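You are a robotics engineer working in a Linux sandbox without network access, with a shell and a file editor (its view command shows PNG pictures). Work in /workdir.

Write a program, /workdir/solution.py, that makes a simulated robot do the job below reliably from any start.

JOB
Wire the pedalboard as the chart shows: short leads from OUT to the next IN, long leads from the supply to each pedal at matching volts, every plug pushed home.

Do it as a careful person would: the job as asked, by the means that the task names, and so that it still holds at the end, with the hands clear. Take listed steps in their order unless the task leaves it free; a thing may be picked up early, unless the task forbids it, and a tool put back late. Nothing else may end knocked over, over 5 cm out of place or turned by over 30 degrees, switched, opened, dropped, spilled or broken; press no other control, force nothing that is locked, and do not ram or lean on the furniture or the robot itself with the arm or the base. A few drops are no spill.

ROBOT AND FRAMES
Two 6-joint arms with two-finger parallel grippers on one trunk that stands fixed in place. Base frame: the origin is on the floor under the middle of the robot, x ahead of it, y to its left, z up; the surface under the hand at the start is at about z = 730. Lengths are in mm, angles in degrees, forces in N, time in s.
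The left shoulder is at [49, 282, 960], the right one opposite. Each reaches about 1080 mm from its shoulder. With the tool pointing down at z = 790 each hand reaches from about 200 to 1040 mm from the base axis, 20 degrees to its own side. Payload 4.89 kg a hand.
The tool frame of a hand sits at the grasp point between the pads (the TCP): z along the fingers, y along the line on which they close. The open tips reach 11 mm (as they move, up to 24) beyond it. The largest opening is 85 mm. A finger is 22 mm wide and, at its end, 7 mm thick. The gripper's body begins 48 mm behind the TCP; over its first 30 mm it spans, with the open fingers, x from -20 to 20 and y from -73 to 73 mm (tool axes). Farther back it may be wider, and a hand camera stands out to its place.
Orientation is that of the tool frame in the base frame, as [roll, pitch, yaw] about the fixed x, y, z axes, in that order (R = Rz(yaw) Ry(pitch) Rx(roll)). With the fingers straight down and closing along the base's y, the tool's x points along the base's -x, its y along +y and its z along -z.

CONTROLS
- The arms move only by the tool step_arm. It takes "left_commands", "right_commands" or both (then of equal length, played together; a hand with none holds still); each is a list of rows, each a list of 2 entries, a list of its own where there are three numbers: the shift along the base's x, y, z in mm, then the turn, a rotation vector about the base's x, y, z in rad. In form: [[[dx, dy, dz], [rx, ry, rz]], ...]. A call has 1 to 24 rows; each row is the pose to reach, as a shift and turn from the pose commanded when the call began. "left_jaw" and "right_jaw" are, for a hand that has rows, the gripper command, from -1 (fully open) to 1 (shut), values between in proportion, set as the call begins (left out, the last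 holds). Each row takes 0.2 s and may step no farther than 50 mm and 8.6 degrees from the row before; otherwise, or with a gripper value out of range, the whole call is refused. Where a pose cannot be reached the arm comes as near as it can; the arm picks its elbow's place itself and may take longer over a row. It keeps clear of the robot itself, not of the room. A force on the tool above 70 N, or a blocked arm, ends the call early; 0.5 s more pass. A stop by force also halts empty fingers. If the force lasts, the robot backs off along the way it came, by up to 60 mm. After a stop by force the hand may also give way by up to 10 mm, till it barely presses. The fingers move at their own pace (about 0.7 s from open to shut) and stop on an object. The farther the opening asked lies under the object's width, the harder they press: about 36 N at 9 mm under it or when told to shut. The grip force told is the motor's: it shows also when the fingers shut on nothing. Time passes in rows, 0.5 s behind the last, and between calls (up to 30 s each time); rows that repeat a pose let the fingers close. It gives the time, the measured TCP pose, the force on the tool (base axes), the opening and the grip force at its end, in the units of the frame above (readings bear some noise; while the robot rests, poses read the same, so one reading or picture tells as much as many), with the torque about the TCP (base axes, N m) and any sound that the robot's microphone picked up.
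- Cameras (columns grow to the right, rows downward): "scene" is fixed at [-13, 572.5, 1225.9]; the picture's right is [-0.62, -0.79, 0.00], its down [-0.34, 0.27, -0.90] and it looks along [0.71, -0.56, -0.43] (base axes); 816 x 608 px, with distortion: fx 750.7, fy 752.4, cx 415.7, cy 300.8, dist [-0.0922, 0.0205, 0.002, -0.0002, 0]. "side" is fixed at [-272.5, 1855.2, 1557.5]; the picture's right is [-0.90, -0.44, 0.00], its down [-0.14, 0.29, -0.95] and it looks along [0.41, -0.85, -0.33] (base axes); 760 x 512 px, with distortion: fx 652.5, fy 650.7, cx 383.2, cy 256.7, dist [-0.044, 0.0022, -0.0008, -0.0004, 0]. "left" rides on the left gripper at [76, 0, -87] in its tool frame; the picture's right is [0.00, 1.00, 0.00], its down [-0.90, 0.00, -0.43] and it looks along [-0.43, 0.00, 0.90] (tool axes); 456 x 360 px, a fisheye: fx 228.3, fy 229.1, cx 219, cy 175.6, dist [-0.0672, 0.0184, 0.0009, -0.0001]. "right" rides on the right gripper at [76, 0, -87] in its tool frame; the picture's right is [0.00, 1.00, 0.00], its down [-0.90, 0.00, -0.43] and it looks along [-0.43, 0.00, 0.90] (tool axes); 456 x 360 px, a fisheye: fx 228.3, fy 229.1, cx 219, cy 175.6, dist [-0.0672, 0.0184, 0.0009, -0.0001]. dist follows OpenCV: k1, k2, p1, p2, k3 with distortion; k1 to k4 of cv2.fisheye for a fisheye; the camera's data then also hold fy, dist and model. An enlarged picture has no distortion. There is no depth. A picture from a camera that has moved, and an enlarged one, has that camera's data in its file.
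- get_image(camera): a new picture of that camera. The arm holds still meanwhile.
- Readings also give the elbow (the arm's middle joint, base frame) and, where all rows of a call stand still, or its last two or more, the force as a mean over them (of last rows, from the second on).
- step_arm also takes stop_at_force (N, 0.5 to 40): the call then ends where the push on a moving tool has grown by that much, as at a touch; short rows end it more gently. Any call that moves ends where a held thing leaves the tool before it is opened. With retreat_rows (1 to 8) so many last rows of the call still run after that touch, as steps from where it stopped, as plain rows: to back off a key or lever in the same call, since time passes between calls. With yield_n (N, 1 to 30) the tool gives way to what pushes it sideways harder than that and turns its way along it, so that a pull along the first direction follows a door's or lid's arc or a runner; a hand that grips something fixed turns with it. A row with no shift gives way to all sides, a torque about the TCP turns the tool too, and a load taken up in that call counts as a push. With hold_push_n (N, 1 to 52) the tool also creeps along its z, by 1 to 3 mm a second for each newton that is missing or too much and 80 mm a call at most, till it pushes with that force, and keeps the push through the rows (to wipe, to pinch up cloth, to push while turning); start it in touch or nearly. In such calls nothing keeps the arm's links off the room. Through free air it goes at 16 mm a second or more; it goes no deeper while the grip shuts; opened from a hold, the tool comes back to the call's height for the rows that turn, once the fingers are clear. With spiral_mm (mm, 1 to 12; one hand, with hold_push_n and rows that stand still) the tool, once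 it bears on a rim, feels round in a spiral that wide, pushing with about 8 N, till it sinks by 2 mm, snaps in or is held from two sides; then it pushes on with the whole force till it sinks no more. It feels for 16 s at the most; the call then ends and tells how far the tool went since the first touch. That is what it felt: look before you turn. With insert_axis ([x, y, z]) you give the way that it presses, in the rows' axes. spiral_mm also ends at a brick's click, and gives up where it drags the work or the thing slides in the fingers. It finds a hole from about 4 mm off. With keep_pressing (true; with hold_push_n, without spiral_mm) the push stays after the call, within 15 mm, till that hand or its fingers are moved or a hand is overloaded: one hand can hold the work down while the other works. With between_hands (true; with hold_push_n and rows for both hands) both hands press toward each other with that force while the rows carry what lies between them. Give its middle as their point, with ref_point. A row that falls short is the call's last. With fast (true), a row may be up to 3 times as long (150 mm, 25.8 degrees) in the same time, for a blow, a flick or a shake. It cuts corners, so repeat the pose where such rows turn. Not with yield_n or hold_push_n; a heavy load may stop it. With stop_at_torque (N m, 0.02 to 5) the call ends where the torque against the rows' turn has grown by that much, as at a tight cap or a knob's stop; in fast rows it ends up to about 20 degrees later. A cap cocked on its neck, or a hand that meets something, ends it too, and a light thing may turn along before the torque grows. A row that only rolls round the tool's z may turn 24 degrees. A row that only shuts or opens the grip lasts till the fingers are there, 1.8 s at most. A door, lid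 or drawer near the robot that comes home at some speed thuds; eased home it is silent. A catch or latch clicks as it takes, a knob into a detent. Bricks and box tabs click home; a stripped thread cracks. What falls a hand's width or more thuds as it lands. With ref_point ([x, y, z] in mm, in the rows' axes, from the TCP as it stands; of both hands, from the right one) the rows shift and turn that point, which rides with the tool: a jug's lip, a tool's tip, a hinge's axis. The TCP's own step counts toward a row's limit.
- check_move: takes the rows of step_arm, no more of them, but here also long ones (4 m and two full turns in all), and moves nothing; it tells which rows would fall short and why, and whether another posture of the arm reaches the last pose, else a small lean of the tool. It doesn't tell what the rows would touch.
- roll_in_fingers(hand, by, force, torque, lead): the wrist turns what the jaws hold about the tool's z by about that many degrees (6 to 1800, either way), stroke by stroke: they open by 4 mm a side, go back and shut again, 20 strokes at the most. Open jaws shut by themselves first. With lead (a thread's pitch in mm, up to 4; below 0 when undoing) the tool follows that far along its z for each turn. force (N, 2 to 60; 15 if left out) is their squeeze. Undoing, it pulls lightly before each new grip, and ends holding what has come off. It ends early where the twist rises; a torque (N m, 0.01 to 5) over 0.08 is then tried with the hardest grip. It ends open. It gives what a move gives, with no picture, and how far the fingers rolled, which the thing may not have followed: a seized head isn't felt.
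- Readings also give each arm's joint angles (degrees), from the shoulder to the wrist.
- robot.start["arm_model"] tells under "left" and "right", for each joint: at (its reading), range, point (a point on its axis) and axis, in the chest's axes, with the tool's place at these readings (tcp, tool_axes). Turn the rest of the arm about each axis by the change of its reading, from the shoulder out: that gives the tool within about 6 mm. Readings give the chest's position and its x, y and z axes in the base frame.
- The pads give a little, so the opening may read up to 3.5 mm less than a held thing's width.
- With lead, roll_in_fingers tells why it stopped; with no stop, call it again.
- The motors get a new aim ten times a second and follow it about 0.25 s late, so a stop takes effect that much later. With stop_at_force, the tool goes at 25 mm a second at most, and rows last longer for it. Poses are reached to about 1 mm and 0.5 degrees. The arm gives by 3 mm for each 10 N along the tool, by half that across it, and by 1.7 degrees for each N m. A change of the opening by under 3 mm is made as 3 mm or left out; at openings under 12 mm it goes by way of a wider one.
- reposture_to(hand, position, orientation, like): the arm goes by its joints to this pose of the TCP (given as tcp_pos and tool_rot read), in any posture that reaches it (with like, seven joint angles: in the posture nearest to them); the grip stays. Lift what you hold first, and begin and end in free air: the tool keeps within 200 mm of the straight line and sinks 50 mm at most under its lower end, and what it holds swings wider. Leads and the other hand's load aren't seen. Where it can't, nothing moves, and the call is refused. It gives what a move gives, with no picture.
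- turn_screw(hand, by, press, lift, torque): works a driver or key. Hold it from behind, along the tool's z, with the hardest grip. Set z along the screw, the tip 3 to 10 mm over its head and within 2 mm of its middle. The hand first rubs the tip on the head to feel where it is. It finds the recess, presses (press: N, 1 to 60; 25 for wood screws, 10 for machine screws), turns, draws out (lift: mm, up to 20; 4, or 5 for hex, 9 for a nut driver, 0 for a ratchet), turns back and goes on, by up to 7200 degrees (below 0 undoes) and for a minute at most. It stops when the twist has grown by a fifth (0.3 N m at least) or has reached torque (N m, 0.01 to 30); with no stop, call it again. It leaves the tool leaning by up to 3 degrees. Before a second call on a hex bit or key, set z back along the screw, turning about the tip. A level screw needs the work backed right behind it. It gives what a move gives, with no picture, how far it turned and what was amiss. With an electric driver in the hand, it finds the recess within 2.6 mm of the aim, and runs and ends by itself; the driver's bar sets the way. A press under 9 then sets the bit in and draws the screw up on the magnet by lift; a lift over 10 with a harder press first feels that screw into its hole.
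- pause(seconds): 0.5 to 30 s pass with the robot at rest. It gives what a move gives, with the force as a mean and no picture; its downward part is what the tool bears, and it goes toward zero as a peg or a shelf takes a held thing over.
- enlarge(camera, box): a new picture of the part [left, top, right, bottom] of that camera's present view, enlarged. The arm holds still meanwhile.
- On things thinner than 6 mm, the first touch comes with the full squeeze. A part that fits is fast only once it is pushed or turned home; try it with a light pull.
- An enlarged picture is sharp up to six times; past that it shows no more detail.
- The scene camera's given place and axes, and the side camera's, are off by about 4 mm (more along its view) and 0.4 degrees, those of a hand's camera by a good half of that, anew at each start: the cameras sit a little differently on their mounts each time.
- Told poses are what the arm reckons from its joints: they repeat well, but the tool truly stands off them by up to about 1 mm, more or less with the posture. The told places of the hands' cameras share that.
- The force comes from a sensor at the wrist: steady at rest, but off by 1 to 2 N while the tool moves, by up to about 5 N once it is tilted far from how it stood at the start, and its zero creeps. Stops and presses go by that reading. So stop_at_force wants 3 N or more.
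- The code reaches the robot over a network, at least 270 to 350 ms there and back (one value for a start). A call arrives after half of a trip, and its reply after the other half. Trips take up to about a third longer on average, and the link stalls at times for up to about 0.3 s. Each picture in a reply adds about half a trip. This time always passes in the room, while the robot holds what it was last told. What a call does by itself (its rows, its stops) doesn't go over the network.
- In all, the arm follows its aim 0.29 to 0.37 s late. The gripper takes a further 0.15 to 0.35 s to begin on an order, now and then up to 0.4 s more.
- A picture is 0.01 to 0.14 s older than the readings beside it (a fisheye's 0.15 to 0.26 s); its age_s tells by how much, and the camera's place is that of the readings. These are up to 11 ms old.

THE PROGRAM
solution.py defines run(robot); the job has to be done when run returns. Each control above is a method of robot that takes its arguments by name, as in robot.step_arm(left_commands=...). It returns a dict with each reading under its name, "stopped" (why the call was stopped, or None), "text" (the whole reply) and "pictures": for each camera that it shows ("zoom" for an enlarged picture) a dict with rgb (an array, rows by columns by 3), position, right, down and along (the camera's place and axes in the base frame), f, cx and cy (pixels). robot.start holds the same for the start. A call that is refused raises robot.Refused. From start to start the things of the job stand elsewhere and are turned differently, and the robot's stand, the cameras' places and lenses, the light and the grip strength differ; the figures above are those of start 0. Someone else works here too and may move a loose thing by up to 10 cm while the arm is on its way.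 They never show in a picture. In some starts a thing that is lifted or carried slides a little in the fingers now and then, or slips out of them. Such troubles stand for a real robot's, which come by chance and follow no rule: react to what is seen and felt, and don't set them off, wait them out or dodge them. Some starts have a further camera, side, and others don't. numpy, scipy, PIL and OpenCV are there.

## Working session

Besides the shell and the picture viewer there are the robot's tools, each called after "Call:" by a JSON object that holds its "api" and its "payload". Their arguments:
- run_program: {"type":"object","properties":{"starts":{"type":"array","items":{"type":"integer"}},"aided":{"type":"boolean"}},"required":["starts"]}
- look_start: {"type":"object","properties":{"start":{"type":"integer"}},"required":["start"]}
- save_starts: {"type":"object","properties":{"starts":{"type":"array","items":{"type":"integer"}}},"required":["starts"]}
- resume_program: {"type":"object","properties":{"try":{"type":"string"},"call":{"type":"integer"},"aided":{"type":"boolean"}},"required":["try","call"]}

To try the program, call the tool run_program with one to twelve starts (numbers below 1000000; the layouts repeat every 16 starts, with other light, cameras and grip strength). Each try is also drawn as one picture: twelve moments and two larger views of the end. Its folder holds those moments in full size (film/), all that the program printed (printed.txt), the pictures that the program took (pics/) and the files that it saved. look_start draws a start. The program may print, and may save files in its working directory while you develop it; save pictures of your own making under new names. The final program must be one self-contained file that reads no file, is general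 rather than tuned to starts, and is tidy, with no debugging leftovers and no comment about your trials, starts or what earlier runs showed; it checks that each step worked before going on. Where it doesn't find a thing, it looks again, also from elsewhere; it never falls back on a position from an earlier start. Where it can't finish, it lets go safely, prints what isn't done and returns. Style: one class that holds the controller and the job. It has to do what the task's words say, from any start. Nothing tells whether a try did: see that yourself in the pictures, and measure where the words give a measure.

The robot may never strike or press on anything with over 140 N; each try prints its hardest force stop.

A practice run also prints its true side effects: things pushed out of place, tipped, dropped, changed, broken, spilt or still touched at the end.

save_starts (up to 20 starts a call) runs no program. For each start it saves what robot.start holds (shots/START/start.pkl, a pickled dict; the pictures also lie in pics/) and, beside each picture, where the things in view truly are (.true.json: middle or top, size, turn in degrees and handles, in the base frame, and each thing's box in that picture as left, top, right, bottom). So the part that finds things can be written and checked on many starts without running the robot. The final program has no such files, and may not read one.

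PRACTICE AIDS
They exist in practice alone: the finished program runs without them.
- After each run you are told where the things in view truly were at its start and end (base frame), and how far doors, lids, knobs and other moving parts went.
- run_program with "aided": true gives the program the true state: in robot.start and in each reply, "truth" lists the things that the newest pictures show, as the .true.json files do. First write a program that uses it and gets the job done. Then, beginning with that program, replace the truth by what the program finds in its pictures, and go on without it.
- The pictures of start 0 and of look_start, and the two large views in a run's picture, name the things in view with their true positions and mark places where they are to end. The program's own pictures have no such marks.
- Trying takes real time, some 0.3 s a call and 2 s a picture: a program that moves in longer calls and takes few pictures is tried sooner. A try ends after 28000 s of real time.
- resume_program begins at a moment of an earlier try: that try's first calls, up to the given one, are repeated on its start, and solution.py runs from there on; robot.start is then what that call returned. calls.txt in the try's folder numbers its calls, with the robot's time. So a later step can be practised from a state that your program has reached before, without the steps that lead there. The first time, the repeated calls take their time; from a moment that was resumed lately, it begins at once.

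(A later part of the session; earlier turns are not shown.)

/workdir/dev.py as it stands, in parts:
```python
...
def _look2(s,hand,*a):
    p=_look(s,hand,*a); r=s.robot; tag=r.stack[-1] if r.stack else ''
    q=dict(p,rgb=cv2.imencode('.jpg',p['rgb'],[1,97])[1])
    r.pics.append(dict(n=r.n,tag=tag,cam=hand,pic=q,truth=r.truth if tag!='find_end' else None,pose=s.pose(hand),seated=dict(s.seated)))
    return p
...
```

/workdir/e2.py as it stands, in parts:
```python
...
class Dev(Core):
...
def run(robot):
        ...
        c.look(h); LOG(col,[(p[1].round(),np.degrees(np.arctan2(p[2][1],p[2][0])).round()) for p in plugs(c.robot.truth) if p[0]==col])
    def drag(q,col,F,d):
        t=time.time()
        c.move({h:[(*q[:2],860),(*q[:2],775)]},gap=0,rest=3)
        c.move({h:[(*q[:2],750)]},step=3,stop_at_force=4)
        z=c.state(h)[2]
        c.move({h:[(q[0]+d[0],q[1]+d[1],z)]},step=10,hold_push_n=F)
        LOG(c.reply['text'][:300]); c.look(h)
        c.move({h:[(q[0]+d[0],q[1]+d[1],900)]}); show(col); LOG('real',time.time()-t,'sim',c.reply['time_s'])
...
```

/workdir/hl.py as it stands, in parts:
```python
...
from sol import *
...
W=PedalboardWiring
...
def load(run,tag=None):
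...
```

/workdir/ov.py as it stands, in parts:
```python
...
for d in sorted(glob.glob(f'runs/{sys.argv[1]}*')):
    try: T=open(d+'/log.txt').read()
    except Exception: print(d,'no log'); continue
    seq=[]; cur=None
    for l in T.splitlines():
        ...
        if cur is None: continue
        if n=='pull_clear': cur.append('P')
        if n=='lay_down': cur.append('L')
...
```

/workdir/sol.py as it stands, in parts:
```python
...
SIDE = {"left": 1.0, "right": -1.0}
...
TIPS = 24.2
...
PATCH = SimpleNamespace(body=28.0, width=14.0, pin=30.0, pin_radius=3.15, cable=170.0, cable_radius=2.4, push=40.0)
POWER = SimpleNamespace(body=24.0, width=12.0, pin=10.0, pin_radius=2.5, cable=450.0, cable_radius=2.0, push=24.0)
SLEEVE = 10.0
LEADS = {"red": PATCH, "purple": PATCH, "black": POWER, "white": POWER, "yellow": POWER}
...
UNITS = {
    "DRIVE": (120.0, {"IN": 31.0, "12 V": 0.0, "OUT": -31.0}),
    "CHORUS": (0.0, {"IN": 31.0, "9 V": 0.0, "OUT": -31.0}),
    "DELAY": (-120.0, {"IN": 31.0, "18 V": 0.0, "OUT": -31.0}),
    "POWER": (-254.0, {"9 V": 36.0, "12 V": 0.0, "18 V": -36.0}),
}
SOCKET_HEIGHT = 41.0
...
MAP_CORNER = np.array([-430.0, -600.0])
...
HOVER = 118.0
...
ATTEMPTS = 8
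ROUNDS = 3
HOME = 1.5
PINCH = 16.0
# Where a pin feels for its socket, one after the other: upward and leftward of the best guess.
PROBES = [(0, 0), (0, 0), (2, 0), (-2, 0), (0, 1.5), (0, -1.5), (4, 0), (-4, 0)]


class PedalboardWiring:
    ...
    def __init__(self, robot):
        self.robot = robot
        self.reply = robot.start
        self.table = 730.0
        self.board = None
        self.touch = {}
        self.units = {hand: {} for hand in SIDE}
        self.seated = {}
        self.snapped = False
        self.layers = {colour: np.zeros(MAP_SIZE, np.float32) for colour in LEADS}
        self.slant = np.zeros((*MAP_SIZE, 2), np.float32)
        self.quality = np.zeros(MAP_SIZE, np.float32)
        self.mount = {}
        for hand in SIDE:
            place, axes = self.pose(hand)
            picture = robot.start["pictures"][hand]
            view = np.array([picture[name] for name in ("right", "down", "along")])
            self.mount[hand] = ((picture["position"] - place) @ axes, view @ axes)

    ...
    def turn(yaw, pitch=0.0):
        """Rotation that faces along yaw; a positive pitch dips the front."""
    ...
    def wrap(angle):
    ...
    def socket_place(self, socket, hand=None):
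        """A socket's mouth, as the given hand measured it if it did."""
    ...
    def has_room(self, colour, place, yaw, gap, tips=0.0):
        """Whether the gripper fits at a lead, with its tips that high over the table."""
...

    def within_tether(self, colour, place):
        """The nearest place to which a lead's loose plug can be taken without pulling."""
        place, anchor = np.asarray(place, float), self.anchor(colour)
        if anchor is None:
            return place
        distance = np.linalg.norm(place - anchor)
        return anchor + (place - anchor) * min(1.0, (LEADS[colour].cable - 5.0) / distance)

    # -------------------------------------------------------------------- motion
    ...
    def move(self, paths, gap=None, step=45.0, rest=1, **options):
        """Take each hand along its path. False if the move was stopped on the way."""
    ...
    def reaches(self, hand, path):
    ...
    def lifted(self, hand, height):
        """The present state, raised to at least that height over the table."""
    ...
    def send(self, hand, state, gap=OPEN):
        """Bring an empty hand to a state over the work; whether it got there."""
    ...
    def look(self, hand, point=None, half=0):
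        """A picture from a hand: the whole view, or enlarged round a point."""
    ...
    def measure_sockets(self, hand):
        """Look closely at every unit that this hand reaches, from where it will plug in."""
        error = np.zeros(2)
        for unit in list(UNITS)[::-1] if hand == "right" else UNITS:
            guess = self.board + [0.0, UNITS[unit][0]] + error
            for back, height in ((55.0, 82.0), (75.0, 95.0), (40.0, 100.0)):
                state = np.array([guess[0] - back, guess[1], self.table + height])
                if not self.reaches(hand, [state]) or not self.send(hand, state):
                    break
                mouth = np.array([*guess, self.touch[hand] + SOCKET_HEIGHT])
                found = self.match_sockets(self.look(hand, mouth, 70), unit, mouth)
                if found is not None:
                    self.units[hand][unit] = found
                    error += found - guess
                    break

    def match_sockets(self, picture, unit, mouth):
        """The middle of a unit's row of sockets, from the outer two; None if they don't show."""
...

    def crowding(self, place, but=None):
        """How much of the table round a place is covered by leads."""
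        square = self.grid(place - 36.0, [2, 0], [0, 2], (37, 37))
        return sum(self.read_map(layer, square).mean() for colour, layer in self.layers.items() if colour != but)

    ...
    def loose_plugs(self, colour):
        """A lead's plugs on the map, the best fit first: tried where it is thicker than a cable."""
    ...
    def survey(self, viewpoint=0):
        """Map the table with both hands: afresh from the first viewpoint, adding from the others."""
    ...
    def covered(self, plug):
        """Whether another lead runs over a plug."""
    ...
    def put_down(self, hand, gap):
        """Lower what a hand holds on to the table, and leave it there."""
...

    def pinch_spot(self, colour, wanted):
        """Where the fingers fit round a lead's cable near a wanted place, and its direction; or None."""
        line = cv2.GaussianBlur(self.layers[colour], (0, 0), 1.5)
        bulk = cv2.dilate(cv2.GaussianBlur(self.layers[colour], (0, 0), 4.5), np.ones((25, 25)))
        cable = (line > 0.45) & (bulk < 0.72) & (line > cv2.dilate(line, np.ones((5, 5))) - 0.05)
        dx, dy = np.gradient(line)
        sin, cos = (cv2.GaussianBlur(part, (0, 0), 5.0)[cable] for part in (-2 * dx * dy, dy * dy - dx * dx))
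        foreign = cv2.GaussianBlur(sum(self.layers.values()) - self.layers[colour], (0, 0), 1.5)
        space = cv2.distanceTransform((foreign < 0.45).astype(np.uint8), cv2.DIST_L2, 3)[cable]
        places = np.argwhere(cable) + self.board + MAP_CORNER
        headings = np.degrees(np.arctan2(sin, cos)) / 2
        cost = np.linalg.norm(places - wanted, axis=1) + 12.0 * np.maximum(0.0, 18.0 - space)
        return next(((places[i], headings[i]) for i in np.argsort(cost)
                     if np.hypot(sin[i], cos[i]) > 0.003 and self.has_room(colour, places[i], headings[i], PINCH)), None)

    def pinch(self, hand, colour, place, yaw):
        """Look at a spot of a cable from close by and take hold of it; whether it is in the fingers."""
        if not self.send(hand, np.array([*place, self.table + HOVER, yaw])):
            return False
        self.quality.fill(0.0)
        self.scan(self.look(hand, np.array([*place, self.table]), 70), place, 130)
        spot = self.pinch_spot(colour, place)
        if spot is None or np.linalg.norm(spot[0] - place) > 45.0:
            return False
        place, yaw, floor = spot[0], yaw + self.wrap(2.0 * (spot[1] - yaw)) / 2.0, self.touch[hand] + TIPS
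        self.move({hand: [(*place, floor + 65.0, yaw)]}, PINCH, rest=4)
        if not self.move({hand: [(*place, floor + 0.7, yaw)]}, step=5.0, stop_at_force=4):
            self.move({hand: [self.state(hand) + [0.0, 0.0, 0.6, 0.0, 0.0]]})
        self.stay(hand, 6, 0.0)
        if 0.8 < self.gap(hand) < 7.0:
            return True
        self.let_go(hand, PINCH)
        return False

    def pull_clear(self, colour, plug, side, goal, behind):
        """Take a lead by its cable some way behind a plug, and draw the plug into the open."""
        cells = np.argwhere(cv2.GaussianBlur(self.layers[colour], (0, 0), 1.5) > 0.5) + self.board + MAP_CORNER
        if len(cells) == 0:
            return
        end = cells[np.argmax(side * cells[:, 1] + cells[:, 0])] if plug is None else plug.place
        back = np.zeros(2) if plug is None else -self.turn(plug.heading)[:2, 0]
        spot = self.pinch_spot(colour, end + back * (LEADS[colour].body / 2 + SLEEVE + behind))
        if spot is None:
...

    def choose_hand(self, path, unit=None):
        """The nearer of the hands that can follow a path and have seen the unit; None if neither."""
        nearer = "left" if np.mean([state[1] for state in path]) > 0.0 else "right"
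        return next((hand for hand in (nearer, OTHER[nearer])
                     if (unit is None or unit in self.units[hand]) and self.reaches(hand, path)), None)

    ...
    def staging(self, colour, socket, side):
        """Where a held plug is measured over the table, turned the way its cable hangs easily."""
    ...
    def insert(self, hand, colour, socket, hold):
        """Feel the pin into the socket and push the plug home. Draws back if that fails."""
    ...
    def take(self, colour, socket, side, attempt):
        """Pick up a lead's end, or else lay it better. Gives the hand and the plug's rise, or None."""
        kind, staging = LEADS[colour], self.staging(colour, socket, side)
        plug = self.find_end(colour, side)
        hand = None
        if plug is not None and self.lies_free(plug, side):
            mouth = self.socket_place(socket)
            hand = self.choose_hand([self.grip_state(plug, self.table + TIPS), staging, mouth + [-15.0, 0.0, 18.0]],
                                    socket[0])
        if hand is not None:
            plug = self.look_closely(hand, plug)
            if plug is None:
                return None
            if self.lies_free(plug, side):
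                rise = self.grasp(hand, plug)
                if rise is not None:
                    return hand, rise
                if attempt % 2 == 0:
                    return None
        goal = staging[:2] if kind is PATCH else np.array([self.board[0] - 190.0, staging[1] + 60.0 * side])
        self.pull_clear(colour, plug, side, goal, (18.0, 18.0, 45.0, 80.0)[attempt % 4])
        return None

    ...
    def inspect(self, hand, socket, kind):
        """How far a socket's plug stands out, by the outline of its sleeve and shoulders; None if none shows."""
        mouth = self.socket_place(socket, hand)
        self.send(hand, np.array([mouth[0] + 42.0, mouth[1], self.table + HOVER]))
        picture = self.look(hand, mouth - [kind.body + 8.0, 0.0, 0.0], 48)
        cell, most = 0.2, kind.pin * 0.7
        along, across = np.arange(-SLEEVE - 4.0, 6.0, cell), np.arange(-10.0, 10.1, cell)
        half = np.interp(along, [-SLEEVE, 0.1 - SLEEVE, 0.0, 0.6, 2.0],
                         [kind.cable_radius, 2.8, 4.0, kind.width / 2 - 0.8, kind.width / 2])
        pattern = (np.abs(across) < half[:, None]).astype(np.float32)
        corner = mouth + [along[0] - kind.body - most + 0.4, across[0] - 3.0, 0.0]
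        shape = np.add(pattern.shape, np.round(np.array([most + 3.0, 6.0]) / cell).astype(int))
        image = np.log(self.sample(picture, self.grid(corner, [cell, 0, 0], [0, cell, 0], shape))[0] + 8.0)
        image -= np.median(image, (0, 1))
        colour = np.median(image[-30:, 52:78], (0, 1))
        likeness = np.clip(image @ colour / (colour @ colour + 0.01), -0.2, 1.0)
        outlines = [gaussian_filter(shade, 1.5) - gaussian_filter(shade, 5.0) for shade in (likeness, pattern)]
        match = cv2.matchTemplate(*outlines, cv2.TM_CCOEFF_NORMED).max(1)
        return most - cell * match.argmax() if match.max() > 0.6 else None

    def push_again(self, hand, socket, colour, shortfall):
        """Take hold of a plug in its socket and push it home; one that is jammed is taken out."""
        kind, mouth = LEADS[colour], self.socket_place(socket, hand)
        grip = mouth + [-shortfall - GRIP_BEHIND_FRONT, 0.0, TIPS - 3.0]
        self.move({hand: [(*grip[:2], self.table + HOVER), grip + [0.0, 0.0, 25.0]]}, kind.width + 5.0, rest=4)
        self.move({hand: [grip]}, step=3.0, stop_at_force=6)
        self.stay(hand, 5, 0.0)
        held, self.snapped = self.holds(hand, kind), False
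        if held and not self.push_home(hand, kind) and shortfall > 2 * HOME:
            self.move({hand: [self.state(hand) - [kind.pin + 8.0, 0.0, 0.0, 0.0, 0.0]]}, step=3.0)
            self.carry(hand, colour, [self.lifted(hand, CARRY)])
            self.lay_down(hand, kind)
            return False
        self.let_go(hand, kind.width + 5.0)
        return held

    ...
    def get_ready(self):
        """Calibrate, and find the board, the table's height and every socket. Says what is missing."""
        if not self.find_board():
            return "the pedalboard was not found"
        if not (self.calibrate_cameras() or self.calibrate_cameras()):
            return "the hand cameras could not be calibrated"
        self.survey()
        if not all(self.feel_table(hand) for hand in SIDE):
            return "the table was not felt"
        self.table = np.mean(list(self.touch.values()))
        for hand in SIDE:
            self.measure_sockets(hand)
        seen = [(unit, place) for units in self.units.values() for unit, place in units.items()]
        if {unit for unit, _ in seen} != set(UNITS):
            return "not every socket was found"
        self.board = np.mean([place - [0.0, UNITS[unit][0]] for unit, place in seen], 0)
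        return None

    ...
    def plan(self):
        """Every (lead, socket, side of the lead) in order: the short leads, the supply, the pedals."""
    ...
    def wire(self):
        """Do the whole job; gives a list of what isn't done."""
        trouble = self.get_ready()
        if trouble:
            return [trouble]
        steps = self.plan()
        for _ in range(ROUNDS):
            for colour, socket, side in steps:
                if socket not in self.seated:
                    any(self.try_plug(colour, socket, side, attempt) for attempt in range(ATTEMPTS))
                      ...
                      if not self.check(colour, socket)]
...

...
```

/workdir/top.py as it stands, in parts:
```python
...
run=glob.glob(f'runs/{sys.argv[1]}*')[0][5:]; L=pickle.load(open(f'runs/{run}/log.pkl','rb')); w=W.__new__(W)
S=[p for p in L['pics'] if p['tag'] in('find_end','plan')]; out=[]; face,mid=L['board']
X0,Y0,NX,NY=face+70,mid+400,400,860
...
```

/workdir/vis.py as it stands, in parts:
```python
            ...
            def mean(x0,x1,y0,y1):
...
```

```bash
cd /workdir; python3 show.py 015_start50 365 413 | cut -c1-120 | grep -v -E "take|try_plug|lies_free|pinch l|pinch r"; python3 top.py 015_start50 181 365 381 397 413 430
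```

```text
TRY (black,(DRIVE,12 V),1,0) call 365 t 767.6
find_end (black,1) -> {black 50.00 0.80 [682.2,201.8]} #370
#371 choose_hand r [380.6 -379.6 1000.5] p0 y0 F [-0.2 0.2 0.4] g85.1
choose_hand -> left #372
pinch (left,black,[583.2,38.8],87.08) -> True #377
#378 pull_clear l [545.9 83.8 785.9] p0 y80 F [2.3 -3.3 0.6] g2.1 {saf: 8} STOP21
#379 pull_clear l [547.4 83.4 759.0] p0 y80 F [6.0 -4.9 2.1] g2.1 {saf: 5}
#380 pull_clear l [548.4 82.5 759.7] p0 y80 F [2.1 -0.2 0.8] g16.1
#381 pull_clear l [544.2 84.8 845.5] p-0 y80 F [0.5 -0.1 0.3] g16.1
pull_clear (black,{black 50.00 0.80 [682.2,201.8]},1,[533.2,271.8],18.00) -> None #381
TRY (black,(DRIVE,12 V),1,1) call 381 t 802.5
find_end (black,1) -> {black 36.00 0.77 [680.2,210.8]} #386
#387 choose_hand r [379.7 -380.2 1000.4] p-0 y0 F [-0.2 0.4 0.3] g85.1
choose_hand -> left #388
pinch (left,black,[561.2,47.8],-69.18) -> True #393
#394 pull_clear l [544.8 69.9 784.8] p-0 y-70 F [2.4 -4.1 0.7] g2.8 {saf: 8} STOP16
#395 pull_clear l [545.8 69.4 758.0] p-0 y-70 F [4.3 -6.4 1.3] g2.8 {saf: 5}
#396 pull_clear l [546.8 69.1 758.5] p-0 y-70 F [1.1 -0.6 0.4] g15.6
#397 pull_clear l [544.3 71.3 845.8] p0 y-70 F [2.3 -0.5 -0.2] g15.6
pull_clear (black,{black 36.00 0.77 [680.2,210.8]},1,[533.2,271.8],18.00) -> None #397
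TRY (black,(DRIVE,12 V),1,2) call 397 t 836.2
find_end (black,1) -> {black 34.00 0.80 [668.2,205.8]} #402
#403 choose_hand r [380.0 -379.0 999.9] p-0 y0 F [-0.2 0.3 0.2] g85.1
choose_hand -> left #404
pinch (left,black,[551.2,60.8],-83.79) -> True #409
#410 pull_clear l [534.1 84.7 785.3] p-0 y-85 F [-0.1 0.2 -0.1] g2.8 {saf: 8} STOP16
#411 pull_clear l [534.4 84.6 756.6] p-0 y-85 F [0.2 -0.3 0.4] g2.8 {saf: 5}
#412 pull_clear l [534.4 84.6 756.6] p-0 y-85 F [0.5 -0.2 0.7] g15.6
#413 pull_clear l [534.3 84.3 848.0] p-0 y-84 F [0.3 0.0 0.4] g15.6
pull_clear (black,{black 34.00 0.80 [668.2,205.8]},1,[533.2,271.8],45.00) -> None #413
TRY (black,(DRIVE,12 V),1,3) call 413 t 869.7
```

View /workdir/v/top.png

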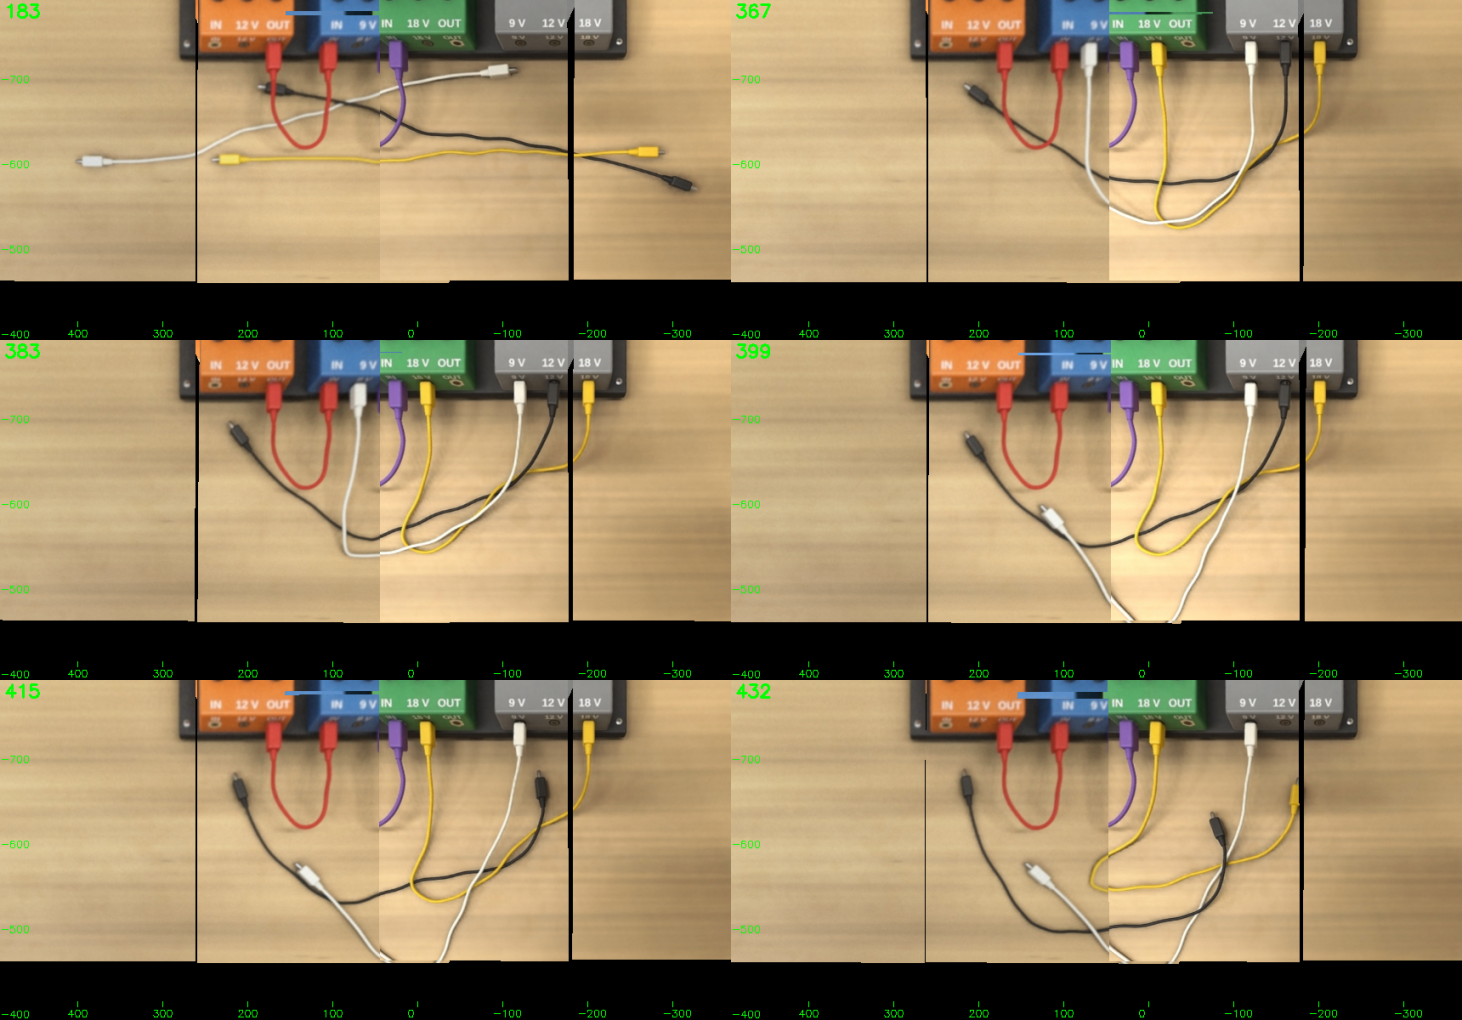

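```bash
cd /workdir; cat > t20.py <<'E'
from hl import *
import glob
ims=[]
for run,ns in (('015_start48',(407,409)),('015_start52',(561,573,575)),('015_start50',(646,))):
    L,P=load(run,'inspect')
    for p in P:
        if p['n'] in ns:
            im=cv2.resize(p['pic']['rgb'],(380,380))[...,::-1].copy(); cv2.putText(im,f"{run[-2:]} {p['n']}",(5,20),0,0.7,(0,255,0),2); ims.append(im)
cv2.imwrite('v/a.png',np.vstack([np.hstack(ims[:3]),np.hstack(ims[3:])]))
E
python3 t20.py
```

```text
(no output)
```

View /workdir/v/a.png

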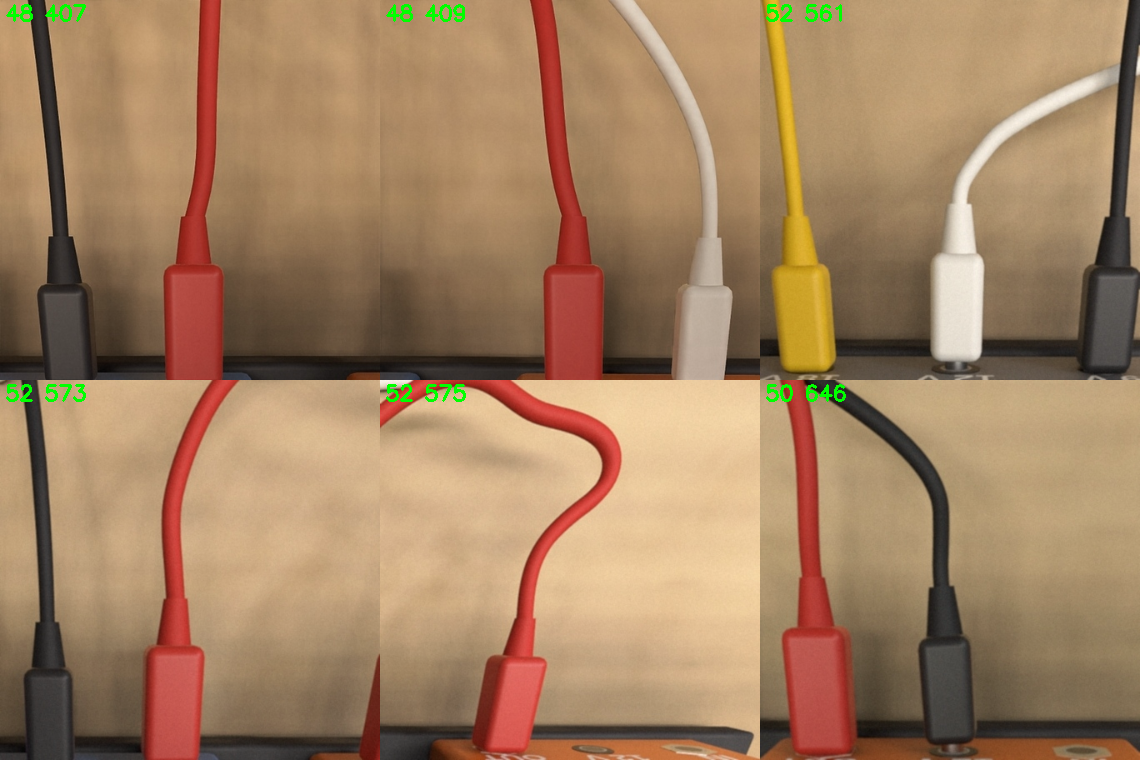

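```bash
cd /workdir; cat > t21.py <<'E'
from hl import *
import glob,re,inspect as I,textwrap
import sol
src=textwrap.dedent(I.getsource(W.inspect)).replace('return most - cell * match.argmax() if match.max() > 0.6 else None','return most - cell * match.argmax(),match.max()')
ns={}; exec(src,vars(sol),ns)
rows=[]
for d in sorted(glob.glob('runs/01[5-9]*')):
    run=d[5:]; L,P=load(run,'inspect'); T=open(d+'/log.txt').read()
    w=W.__new__(W); w.board=L['board']; w.units=L['units']; w.touch=L['touch']; w.table=L['table']; w.send=lambda *a:True
    for p in P:
        m=re.search(r'inspect \((\w+),\((\w+),([^)]+)\),kind\) -> \S+ #%d '%p['n'],T); so=(m[2],m[3]); kd=POWER if 'V' in so[1] else PATCH
        w.look=lambda *a:p['pic']
        sf,sc=ns['inspect'](w,m[1],so,kd); mouth=w.socket_place(so)
        face=23.5+50*round((L['board'][0]-23.5)/50)
        tp=[t['centre'] for t in p['truth'] if t['name'].endswith('plug') and abs(t['centre'][1]-mouth[1])<6 and t['centre'][2]>765]
        tr=face-(12 if kd is POWER else 4)-tp[0][0] if tp else None
        rows.append((kd is POWER,tr,round(sf,1),round(float(sc),2),run[-2:],p['n'],p['seated'].get(so)))
for k in (False,True):
  for tr in sorted({r[1] for r in rows if r[0]==k},key=str):
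    R=[r for r in rows if r[0]==k and r[1]==tr]; a=np.array([r[2:4] for r in R])
    print('power' if k else 'patch',tr,len(R),'sf',np.percentile(a[:,0],[0,10,50,90,100]),'score',np.percentile(a[:,1],[0,10,50,100]))
print([r[2:] for r in rows if r[1] is not None and r[3]<0.68])
E
python3 t21.py
```

```text
patch -0.5 35 sf [-0.8 -0.6 -0.4  0.   0.2] score [0.45 0.61 0.86 0.91]
patch 0.5 3 sf [0.4  0.44 0.6  0.76 0.8 ] score [0.65 0.65 0.67 0.68]
patch None 6 sf [-3.  -0.6  2.   2.3  2.4] score [0.12 0.12 0.19 0.28]
power -0.5 48 sf [-1.4 -1.2 -0.8 -0.4 -0.4] score [0.63 0.71 0.9  0.96]
power 0.5 6 sf [-0.6 -0.6 -0.4 -0.1  0. ] score [0.72 0.73 0.76 0.89]
power 1.5 2 sf [0.8  0.82 0.9  0.98 1.  ] score [0.66 0.66 0.67 0.67]
power 2.5 4 sf [1.2 1.2 1.3 1.4 1.4] score [0.73 0.73 0.74 0.77]
power None 6 sf [-1.  -0.8  2.8  6.1  6.4] score [0.08 0.08 0.09 0.15]
[(np.float64(-0.2), 0.64, '48', 407, 'red'), (np.float64(-0.4), 0.59, '48', 409, 'red'), (np.float64(1.0), 0.67, '50', 474, 'white'), (np.float64(0.8), 0.66, '50', 631, 'white'), (np.float64(0.6), 0.67, '52', 573, 'red'), (np.float64(0.2), 0.47, '52', 575, 'red'), (np.float64(0.4), 0.65, '52', 748, 'red'), (np.float64(0.2), 0.45, '52', 750, 'red'), (np.float64(0.0), 0.46, '52', 925, 'red'), (np.float64(-0.6), 0.63, '53', 380, 'black'), (np.float64(-0.4), 0.64, '53', 482, 'black'), (np.float64(-0.4), 0.64, '53', 584, 'black')]
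```

```bash
cd /workdir; cp sol.py sol_v2.py; python3 - <<'E'
s=open('sol.py').read()
def rep(a,b,n=1):
    global s
    assert s.count(a)==n,(a,s.count(a))
    s=s.replace(a,b)
rep('''HOME = 1.5
''','''HOME = 0.7
JAMMED = 4.0
''')
rep('''        error = np.zeros(2)
        for unit in list(UNITS)[::-1] if hand == "right" else UNITS:
            guess = self.board + [0.0, UNITS[unit][0]] + error
            for back, height in ((55.0, 82.0), (75.0, 95.0), (40.0, 100.0)):
                state = np.array([guess[0] - back, guess[1], self.table + height])
                if not self.reaches(hand, [state]) or not self.send(hand, state):
                    break
                mouth = np.array([*guess, self.touch[hand] + SOCKET_HEIGHT])
                found = self.match_sockets(self.look(hand, mouth, 70), unit, mouth)
                if found is not None:
                    self.units[hand][unit] = found
                    error += found - guess
                    break
''','''        for unit in sorted(set(UNITS) - set(self.units[hand]), key=lambda unit: -SIDE[hand] * UNITS[unit][0]):
            mouth = np.array([*(self.board + [0.0, UNITS[unit][0]]), self.touch[hand] + SOCKET_HEIGHT])
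            for back, height in ((55.0, 82.0), (75.0, 95.0), (40.0, 100.0)):
                state = np.array([mouth[0] - back, mouth[1], self.table + height])
                if not self.reaches(hand, [state]) or not self.send(hand, state):
                    break
                picture = self.look(hand, mouth, 70)
                matches = (self.match_sockets(picture, unit, mouth + [ahead, 0.0, 0.0]) for ahead in (0, 12, -12, 24))
                found = next((match for match in matches if match is not None), None)
                if found is not None:
                    self.units[hand][unit] = found
                    self.board = found - [0.0, UNITS[unit][0]]
                    break
''')
rep('''        for hand in SIDE:
            self.measure_sockets(hand)
''','''        for hand in 2 * list(SIDE):
            self.measure_sockets(hand)
''')
rep('''    def within_tether(self, colour, place):
        """The nearest place to which a lead's loose plug can be taken without pulling."""
        place, anchor = np.asarray(place, float), self.anchor(colour)
        if anchor is None:
            return place
        distance = np.linalg.norm(place - anchor)
        return anchor + (place - anchor) * min(1.0, (LEADS[colour].cable - 5.0) / distance)
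''','''    def within_tether(self, colour, place, behind=0.0):
        """The nearest place to which a loose plug, or its cable that far behind it, goes without pulling."""
        place, anchor = np.asarray(place, float), self.anchor(colour)
        if anchor is None:
            return place
        distance = np.linalg.norm(place - anchor)
        return anchor + (place - anchor) * np.clip((LEADS[colour].cable - 5.0 - behind) / distance, 0.0, 1.0)
''')
a=s.index('    def pinch_spot('); b=s.index('    def pinch(self')
s=s[:a]+'''    def cable_spots(self, colour, wanted):
        """Places on a lead's cable with its direction there, the best first: near a place, far from other leads."""
        line = cv2.GaussianBlur(self.layers[colour], (0, 0), 1.5)
        bulk = cv2.dilate(cv2.GaussianBlur(self.layers[colour], (0, 0), 4.5), np.ones((25, 25)))
        cable = (line > 0.45) & (bulk < 0.72) & (line > cv2.dilate(line, np.ones((5, 5))) - 0.05)
        dx, dy = np.gradient(line)
        sin, cos = (cv2.GaussianBlur(part, (0, 0), 5.0)[cable] for part in (-2 * dx * dy, dy * dy - dx * dx))
        foreign = cv2.GaussianBlur(sum(self.layers.values()) - self.layers[colour], (0, 0), 1.5)
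        space = cv2.distanceTransform((foreign < 0.45).astype(np.uint8), cv2.DIST_L2, 3)[cable]
        places = np.argwhere(cable) + self.board + MAP_CORNER
        headings = np.degrees(np.arctan2(sin, cos)) / 2
        cost = np.linalg.norm(places - wanted, axis=1) + 12.0 * np.maximum(0.0, 18.0 - space)
        return [(places[i], headings[i]) for i in np.argsort(cost) if np.hypot(sin[i], cos[i]) > 0.003]

    def pinch_spot(self, colour, wanted):
        """The best spot of a cable where the fingers fit round it, or None."""
        return next((spot for spot in self.cable_spots(colour, wanted) if self.has_room(colour, *spot, PINCH)), None)

'''+s[b:]
a=s.index('    def pull_clear('); b=s.index('    def choose_hand(')
s=s[:a]+'''    def drag(self, hand, colour, spot, plug, end, goal):
        """placeholder"""

'''+s[b:]
a=s.index('    def drag('); b=s.index('    def choose_hand(')
s=s[:a]+'''    def plan_pull(self, colour, place, end, swing, goal):
        """Where to take a spot of a cable so that the lead's end comes to lie in the open, near a goal."""
        lever = np.linalg.norm(end - place)

        def cost(target):
            if lever < STIFF:
                rest = target + self.turn(swing)[:2, :2] @ (end - place)
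            else:
                rest = target + (end - target) * min(1.0, lever / np.linalg.norm(end - target))
            beyond = sum(max(0.0, abs(self.board[0] - OPEN_TABLE - x) - span) for x, span in ((rest[0], 40.0),
                                                                                            (target[0], 80.0)))
            return 500.0 * self.crowding(rest, colour) + 0.4 * np.linalg.norm(rest - goal) + 3.0 * beyond

        return min((self.within_tether(colour, place + length * self.turn(way)[:2, 0], lever)
                    for length in (50.0, 90.0, 130.0, 170.0) for way in range(60, 301, 20)), key=cost)

    def pull(self, colour, plug, side, spot, end, goal):
        """Take a lead by a spot of its cable, and draw its end into the open."""
        place, heading = spot
        lever, swing = np.linalg.norm(end - place), 0.0
        if plug is not None and lever < STIFF:
            swing = side * np.clip(170.0 - (side * plug.heading + 90.0) % 360.0, -80.0, 80.0)
        target = self.plan_pull(colour, place, end, swing, goal)
        yaw = self.wrap(2.0 * heading + swing) / 2.0 - swing / 2.0
        hand = self.choose_hand([(*place, self.table + TIPS, yaw), (*target, self.table + TIPS, yaw + swing)])
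        if hand is None or not self.pinch(hand, colour, place, yaw):
            return
        start, floor = self.state(hand), self.touch[hand] + TIPS
        slid = self.within_tether(colour, start[:2] + 45.0 * (place - end) / lever, lever)
        path = [(*start[:2], floor + 7.0, start[3])]
        if plug is not None and self.covered(plug) and self.has_room(colour, slid, start[3], PINCH):
            path.append((*slid, floor + 7.0, start[3]))
        path += [(*path[-1][:2], floor + 30.0, start[3]), (*target, floor + 30.0, start[3] + swing)]
        self.move({hand: path}, step=5.0, stop_at_force=7)
        self.put_down(hand, PINCH)

    def sweep(self, colour, wanted):
        """Rake a cable away from the board with shut fingers, set down behind it or on it."""
        places = (np.array([min(x + 20.0, self.board[0] - 19.0), y]) for (x, y), _ in self.cable_spots(colour, wanted))
        place = next((place for place in places
                      if all(self.has_room(colour, place - [way, 0.0], 0.0, 0.0) for way in (0.0, 40.0, 80.0))), None)
        hand = None if place is None else self.choose_hand([(*place, self.table + TIPS)])
        if hand is None or not self.send(hand, np.array([*place, self.table + HOVER]), 0.0):
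            return
        floor = self.touch[hand] + TIPS
        self.move({hand: [(*place, floor + 65.0)]}, rest=3)
        self.move({hand: [(*place, floor + 0.7)]}, step=2.5, stop_at_force=4)
        height = self.state(hand)[2]
        if height < floor + 16.0:
            self.move({hand: [(place[0] - 80.0, place[1], max(height - 0.5, floor + 0.7))]}, step=5.0, stop_at_force=15)
        self.move({hand: [self.lifted(hand, HOVER)]})

    def lay_better(self, colour, plug, side, goal, attempt):
        """Work an end that can't be taken, or that doesn't show, into the open; each attempt in another way."""
        cells = np.argwhere(cv2.GaussianBlur(self.layers[colour], (0, 0), 1.5) > 0.5) + self.board + MAP_CORNER
        if len(cells) == 0:
            return
        if plug is None:
            end = wanted = cells[np.argmax(side * cells[:, 1] + cells[:, 0])]
        else:
            behind = LEADS[colour].body / 2 + SLEEVE + (18.0, 18.0, 45.0, 80.0)[attempt % 4]
            end, wanted = plug.place, plug.place - behind * self.turn(plug.heading)[:2, 0]
        spot = self.pinch_spot(colour, wanted)
        far = spot is None or np.linalg.norm(spot[0] - wanted) > 60.0
        if far and end[0] > self.board[0] - 65.0 and (spot is None or attempt % 2 == 0):
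            self.sweep(colour, wanted)
        elif spot is not None:
            self.pull(colour, plug, side, spot, end, goal)

    def hemmed_in(self, plug):
        """Whether a plug lies where the cables of the seated plugs are going to hang."""
        ahead, across = plug.place - self.board
        return -330.0 < across < 200.0 and ahead > (-135.0 if abs(across) < 140.0 else -90.0)

    def clear_front(self):
        """While nothing is plugged in yet, draw the long leads' plugs away from the sockets."""
        tried = []
        for _ in range(2 * ATTEMPTS):
            self.survey()
            ends = [(plug, np.copysign(1.0, plug.place[1] - self.middle(colour)[1]))
                    for colour, kind in LEADS.items() if kind is POWER for plug in self.loose_plugs(colour)[:2]]
            ends = [(plug, side) for plug, side in ends if self.hemmed_in(plug) and tried.count((plug.colour, side)) < 4]
            if not ends:
                return
            plug, side = min(ends, key=lambda end: end[0].place[0])
            goal = np.array([self.board[0] - OPEN_TABLE, plug.place[1]])
            self.lay_better(plug.colour, plug, side, goal, tried.count((plug.colour, side)))
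            tried.append((plug.colour, side))

'''+s[b:]
rep('''        goal = staging[:2] if kind is PATCH else np.array([self.board[0] - 190.0, staging[1] + 60.0 * side])
        self.pull_clear(colour, plug, side, goal, (18.0, 18.0, 45.0, 80.0)[attempt % 4])
''','''        goal = staging[:2] if kind is PATCH else np.array([self.board[0] - OPEN_TABLE, staging[1] + 60.0 * side])
        self.lay_better(colour, plug, side, goal, attempt)
''')
rep('''PINCH = 16.0
''','''PINCH = 16.0
# How far before the sockets there is open table, and up to what length a cable steers its plug.
OPEN_TABLE = 180.0
STIFF = 75.0
''')
rep('''    def crowding(self''','''    def middle(self, colour):
        """The middle of what the map shows of a lead."""
        cells = np.argwhere(self.layers[colour] > 0.5)
        return self.board + MAP_CORNER + (cells.mean(0) if len(cells) else 0.0)

    def crowding(self''')
rep('''        self.survey()
        middle = {colour: (np.argwhere(layer > 0.5).mean(0) if layer.max() > 0.5 else np.zeros(2))
                  for colour, layer in self.layers.items()}
''','''        middle = {colour: self.middle(colour) for colour in LEADS}
''')
rep('''        steps = self.plan()
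''','''        self.clear_front()
        steps = self.plan()
''')
rep('- most + 0.4, across','- most + 0.9, across')
rep('match.max() > 0.6 else None','match.max() > 0.4 else None')
rep('shortfall > 2 * HOME','shortfall > JAMMED')
open('sol.py','w').write(s)
d=open('dev.py').read().replace('pull_clear','lay_better pull sweep plan_pull clear_front')
d=d.replace("truth=r.truth if tag!='find_end' else None","truth=r.truth if tag not in('find_end','clear_front') else None")
open('dev.py','w').write(d)
o=open('ov.py').read().replace("if n=='pull_clear': cur.append('P')","if n=='pull': cur.append('P')\n        if n=='sweep': cur.append('W')").replace("seq=[]; cur=None","cur=[]; seq=[('clear','0',cur)]")
open('ov.py','w').write(o)
t=open('top.py').read().replace("('find_end','plan')","('find_end','plan','clear_front')")
open('top.py','w').write(t)
E
awk 'length>120{print FILENAME": "FNR": "length}' sol.py; python3 -c "import sol"; python3 - <<'E'
import sys; sys.path.insert(0,'/workdir')
import os; os.chdir('/workdir')
from hl import *
L,P=load('015_start52','get_ready')
w=W.__new__(W)
for p in P:
    if p['n'] in (30,39,48,57):
        unit={30:'DRIVE',39:'CHORUS',48:'DELAY',57:'POWER'}[p['n']]
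        m=np.array([758.,90+UNITS[unit][0],770.8])
        print(unit,[w.match_sockets(p['pic'],unit,m+[a,0,0]) for a in (0,12,-12,24)])
E
```

```text
sol.py: 761: 121
DRIVE [None, array([773.2 , 212.32]), None, array([773.24, 212.4 ])]
CHORUS [None, array([773.35,  92.5 ]), None, array([773.52,  92.44])]
DELAY [None, array([773.33, -27.67]), None, array([773.4 , -27.68])]
POWER [None, array([ 773.92, -161.68]), None, array([ 773.91, -161.7 ])]
```

```bash
cd /workdir; python3 - <<'E'
s=open('sol.py').read()
a='''            ends = [(plug, side) for plug, side in ends if self.hemmed_in(plug) and tried.count((plug.colour, side)) < 4]
'''
b='''            ends = [(plug, side) for plug, side in ends
                    if self.hemmed_in(plug) and tried.count((plug.colour, side)) < 4]
'''
assert a in s; open('sol.py','w').write(s.replace(a,b))
E
cat sol.py dev.py > solution.py; python3 -c "import solution"
```

```text
(no output)
```

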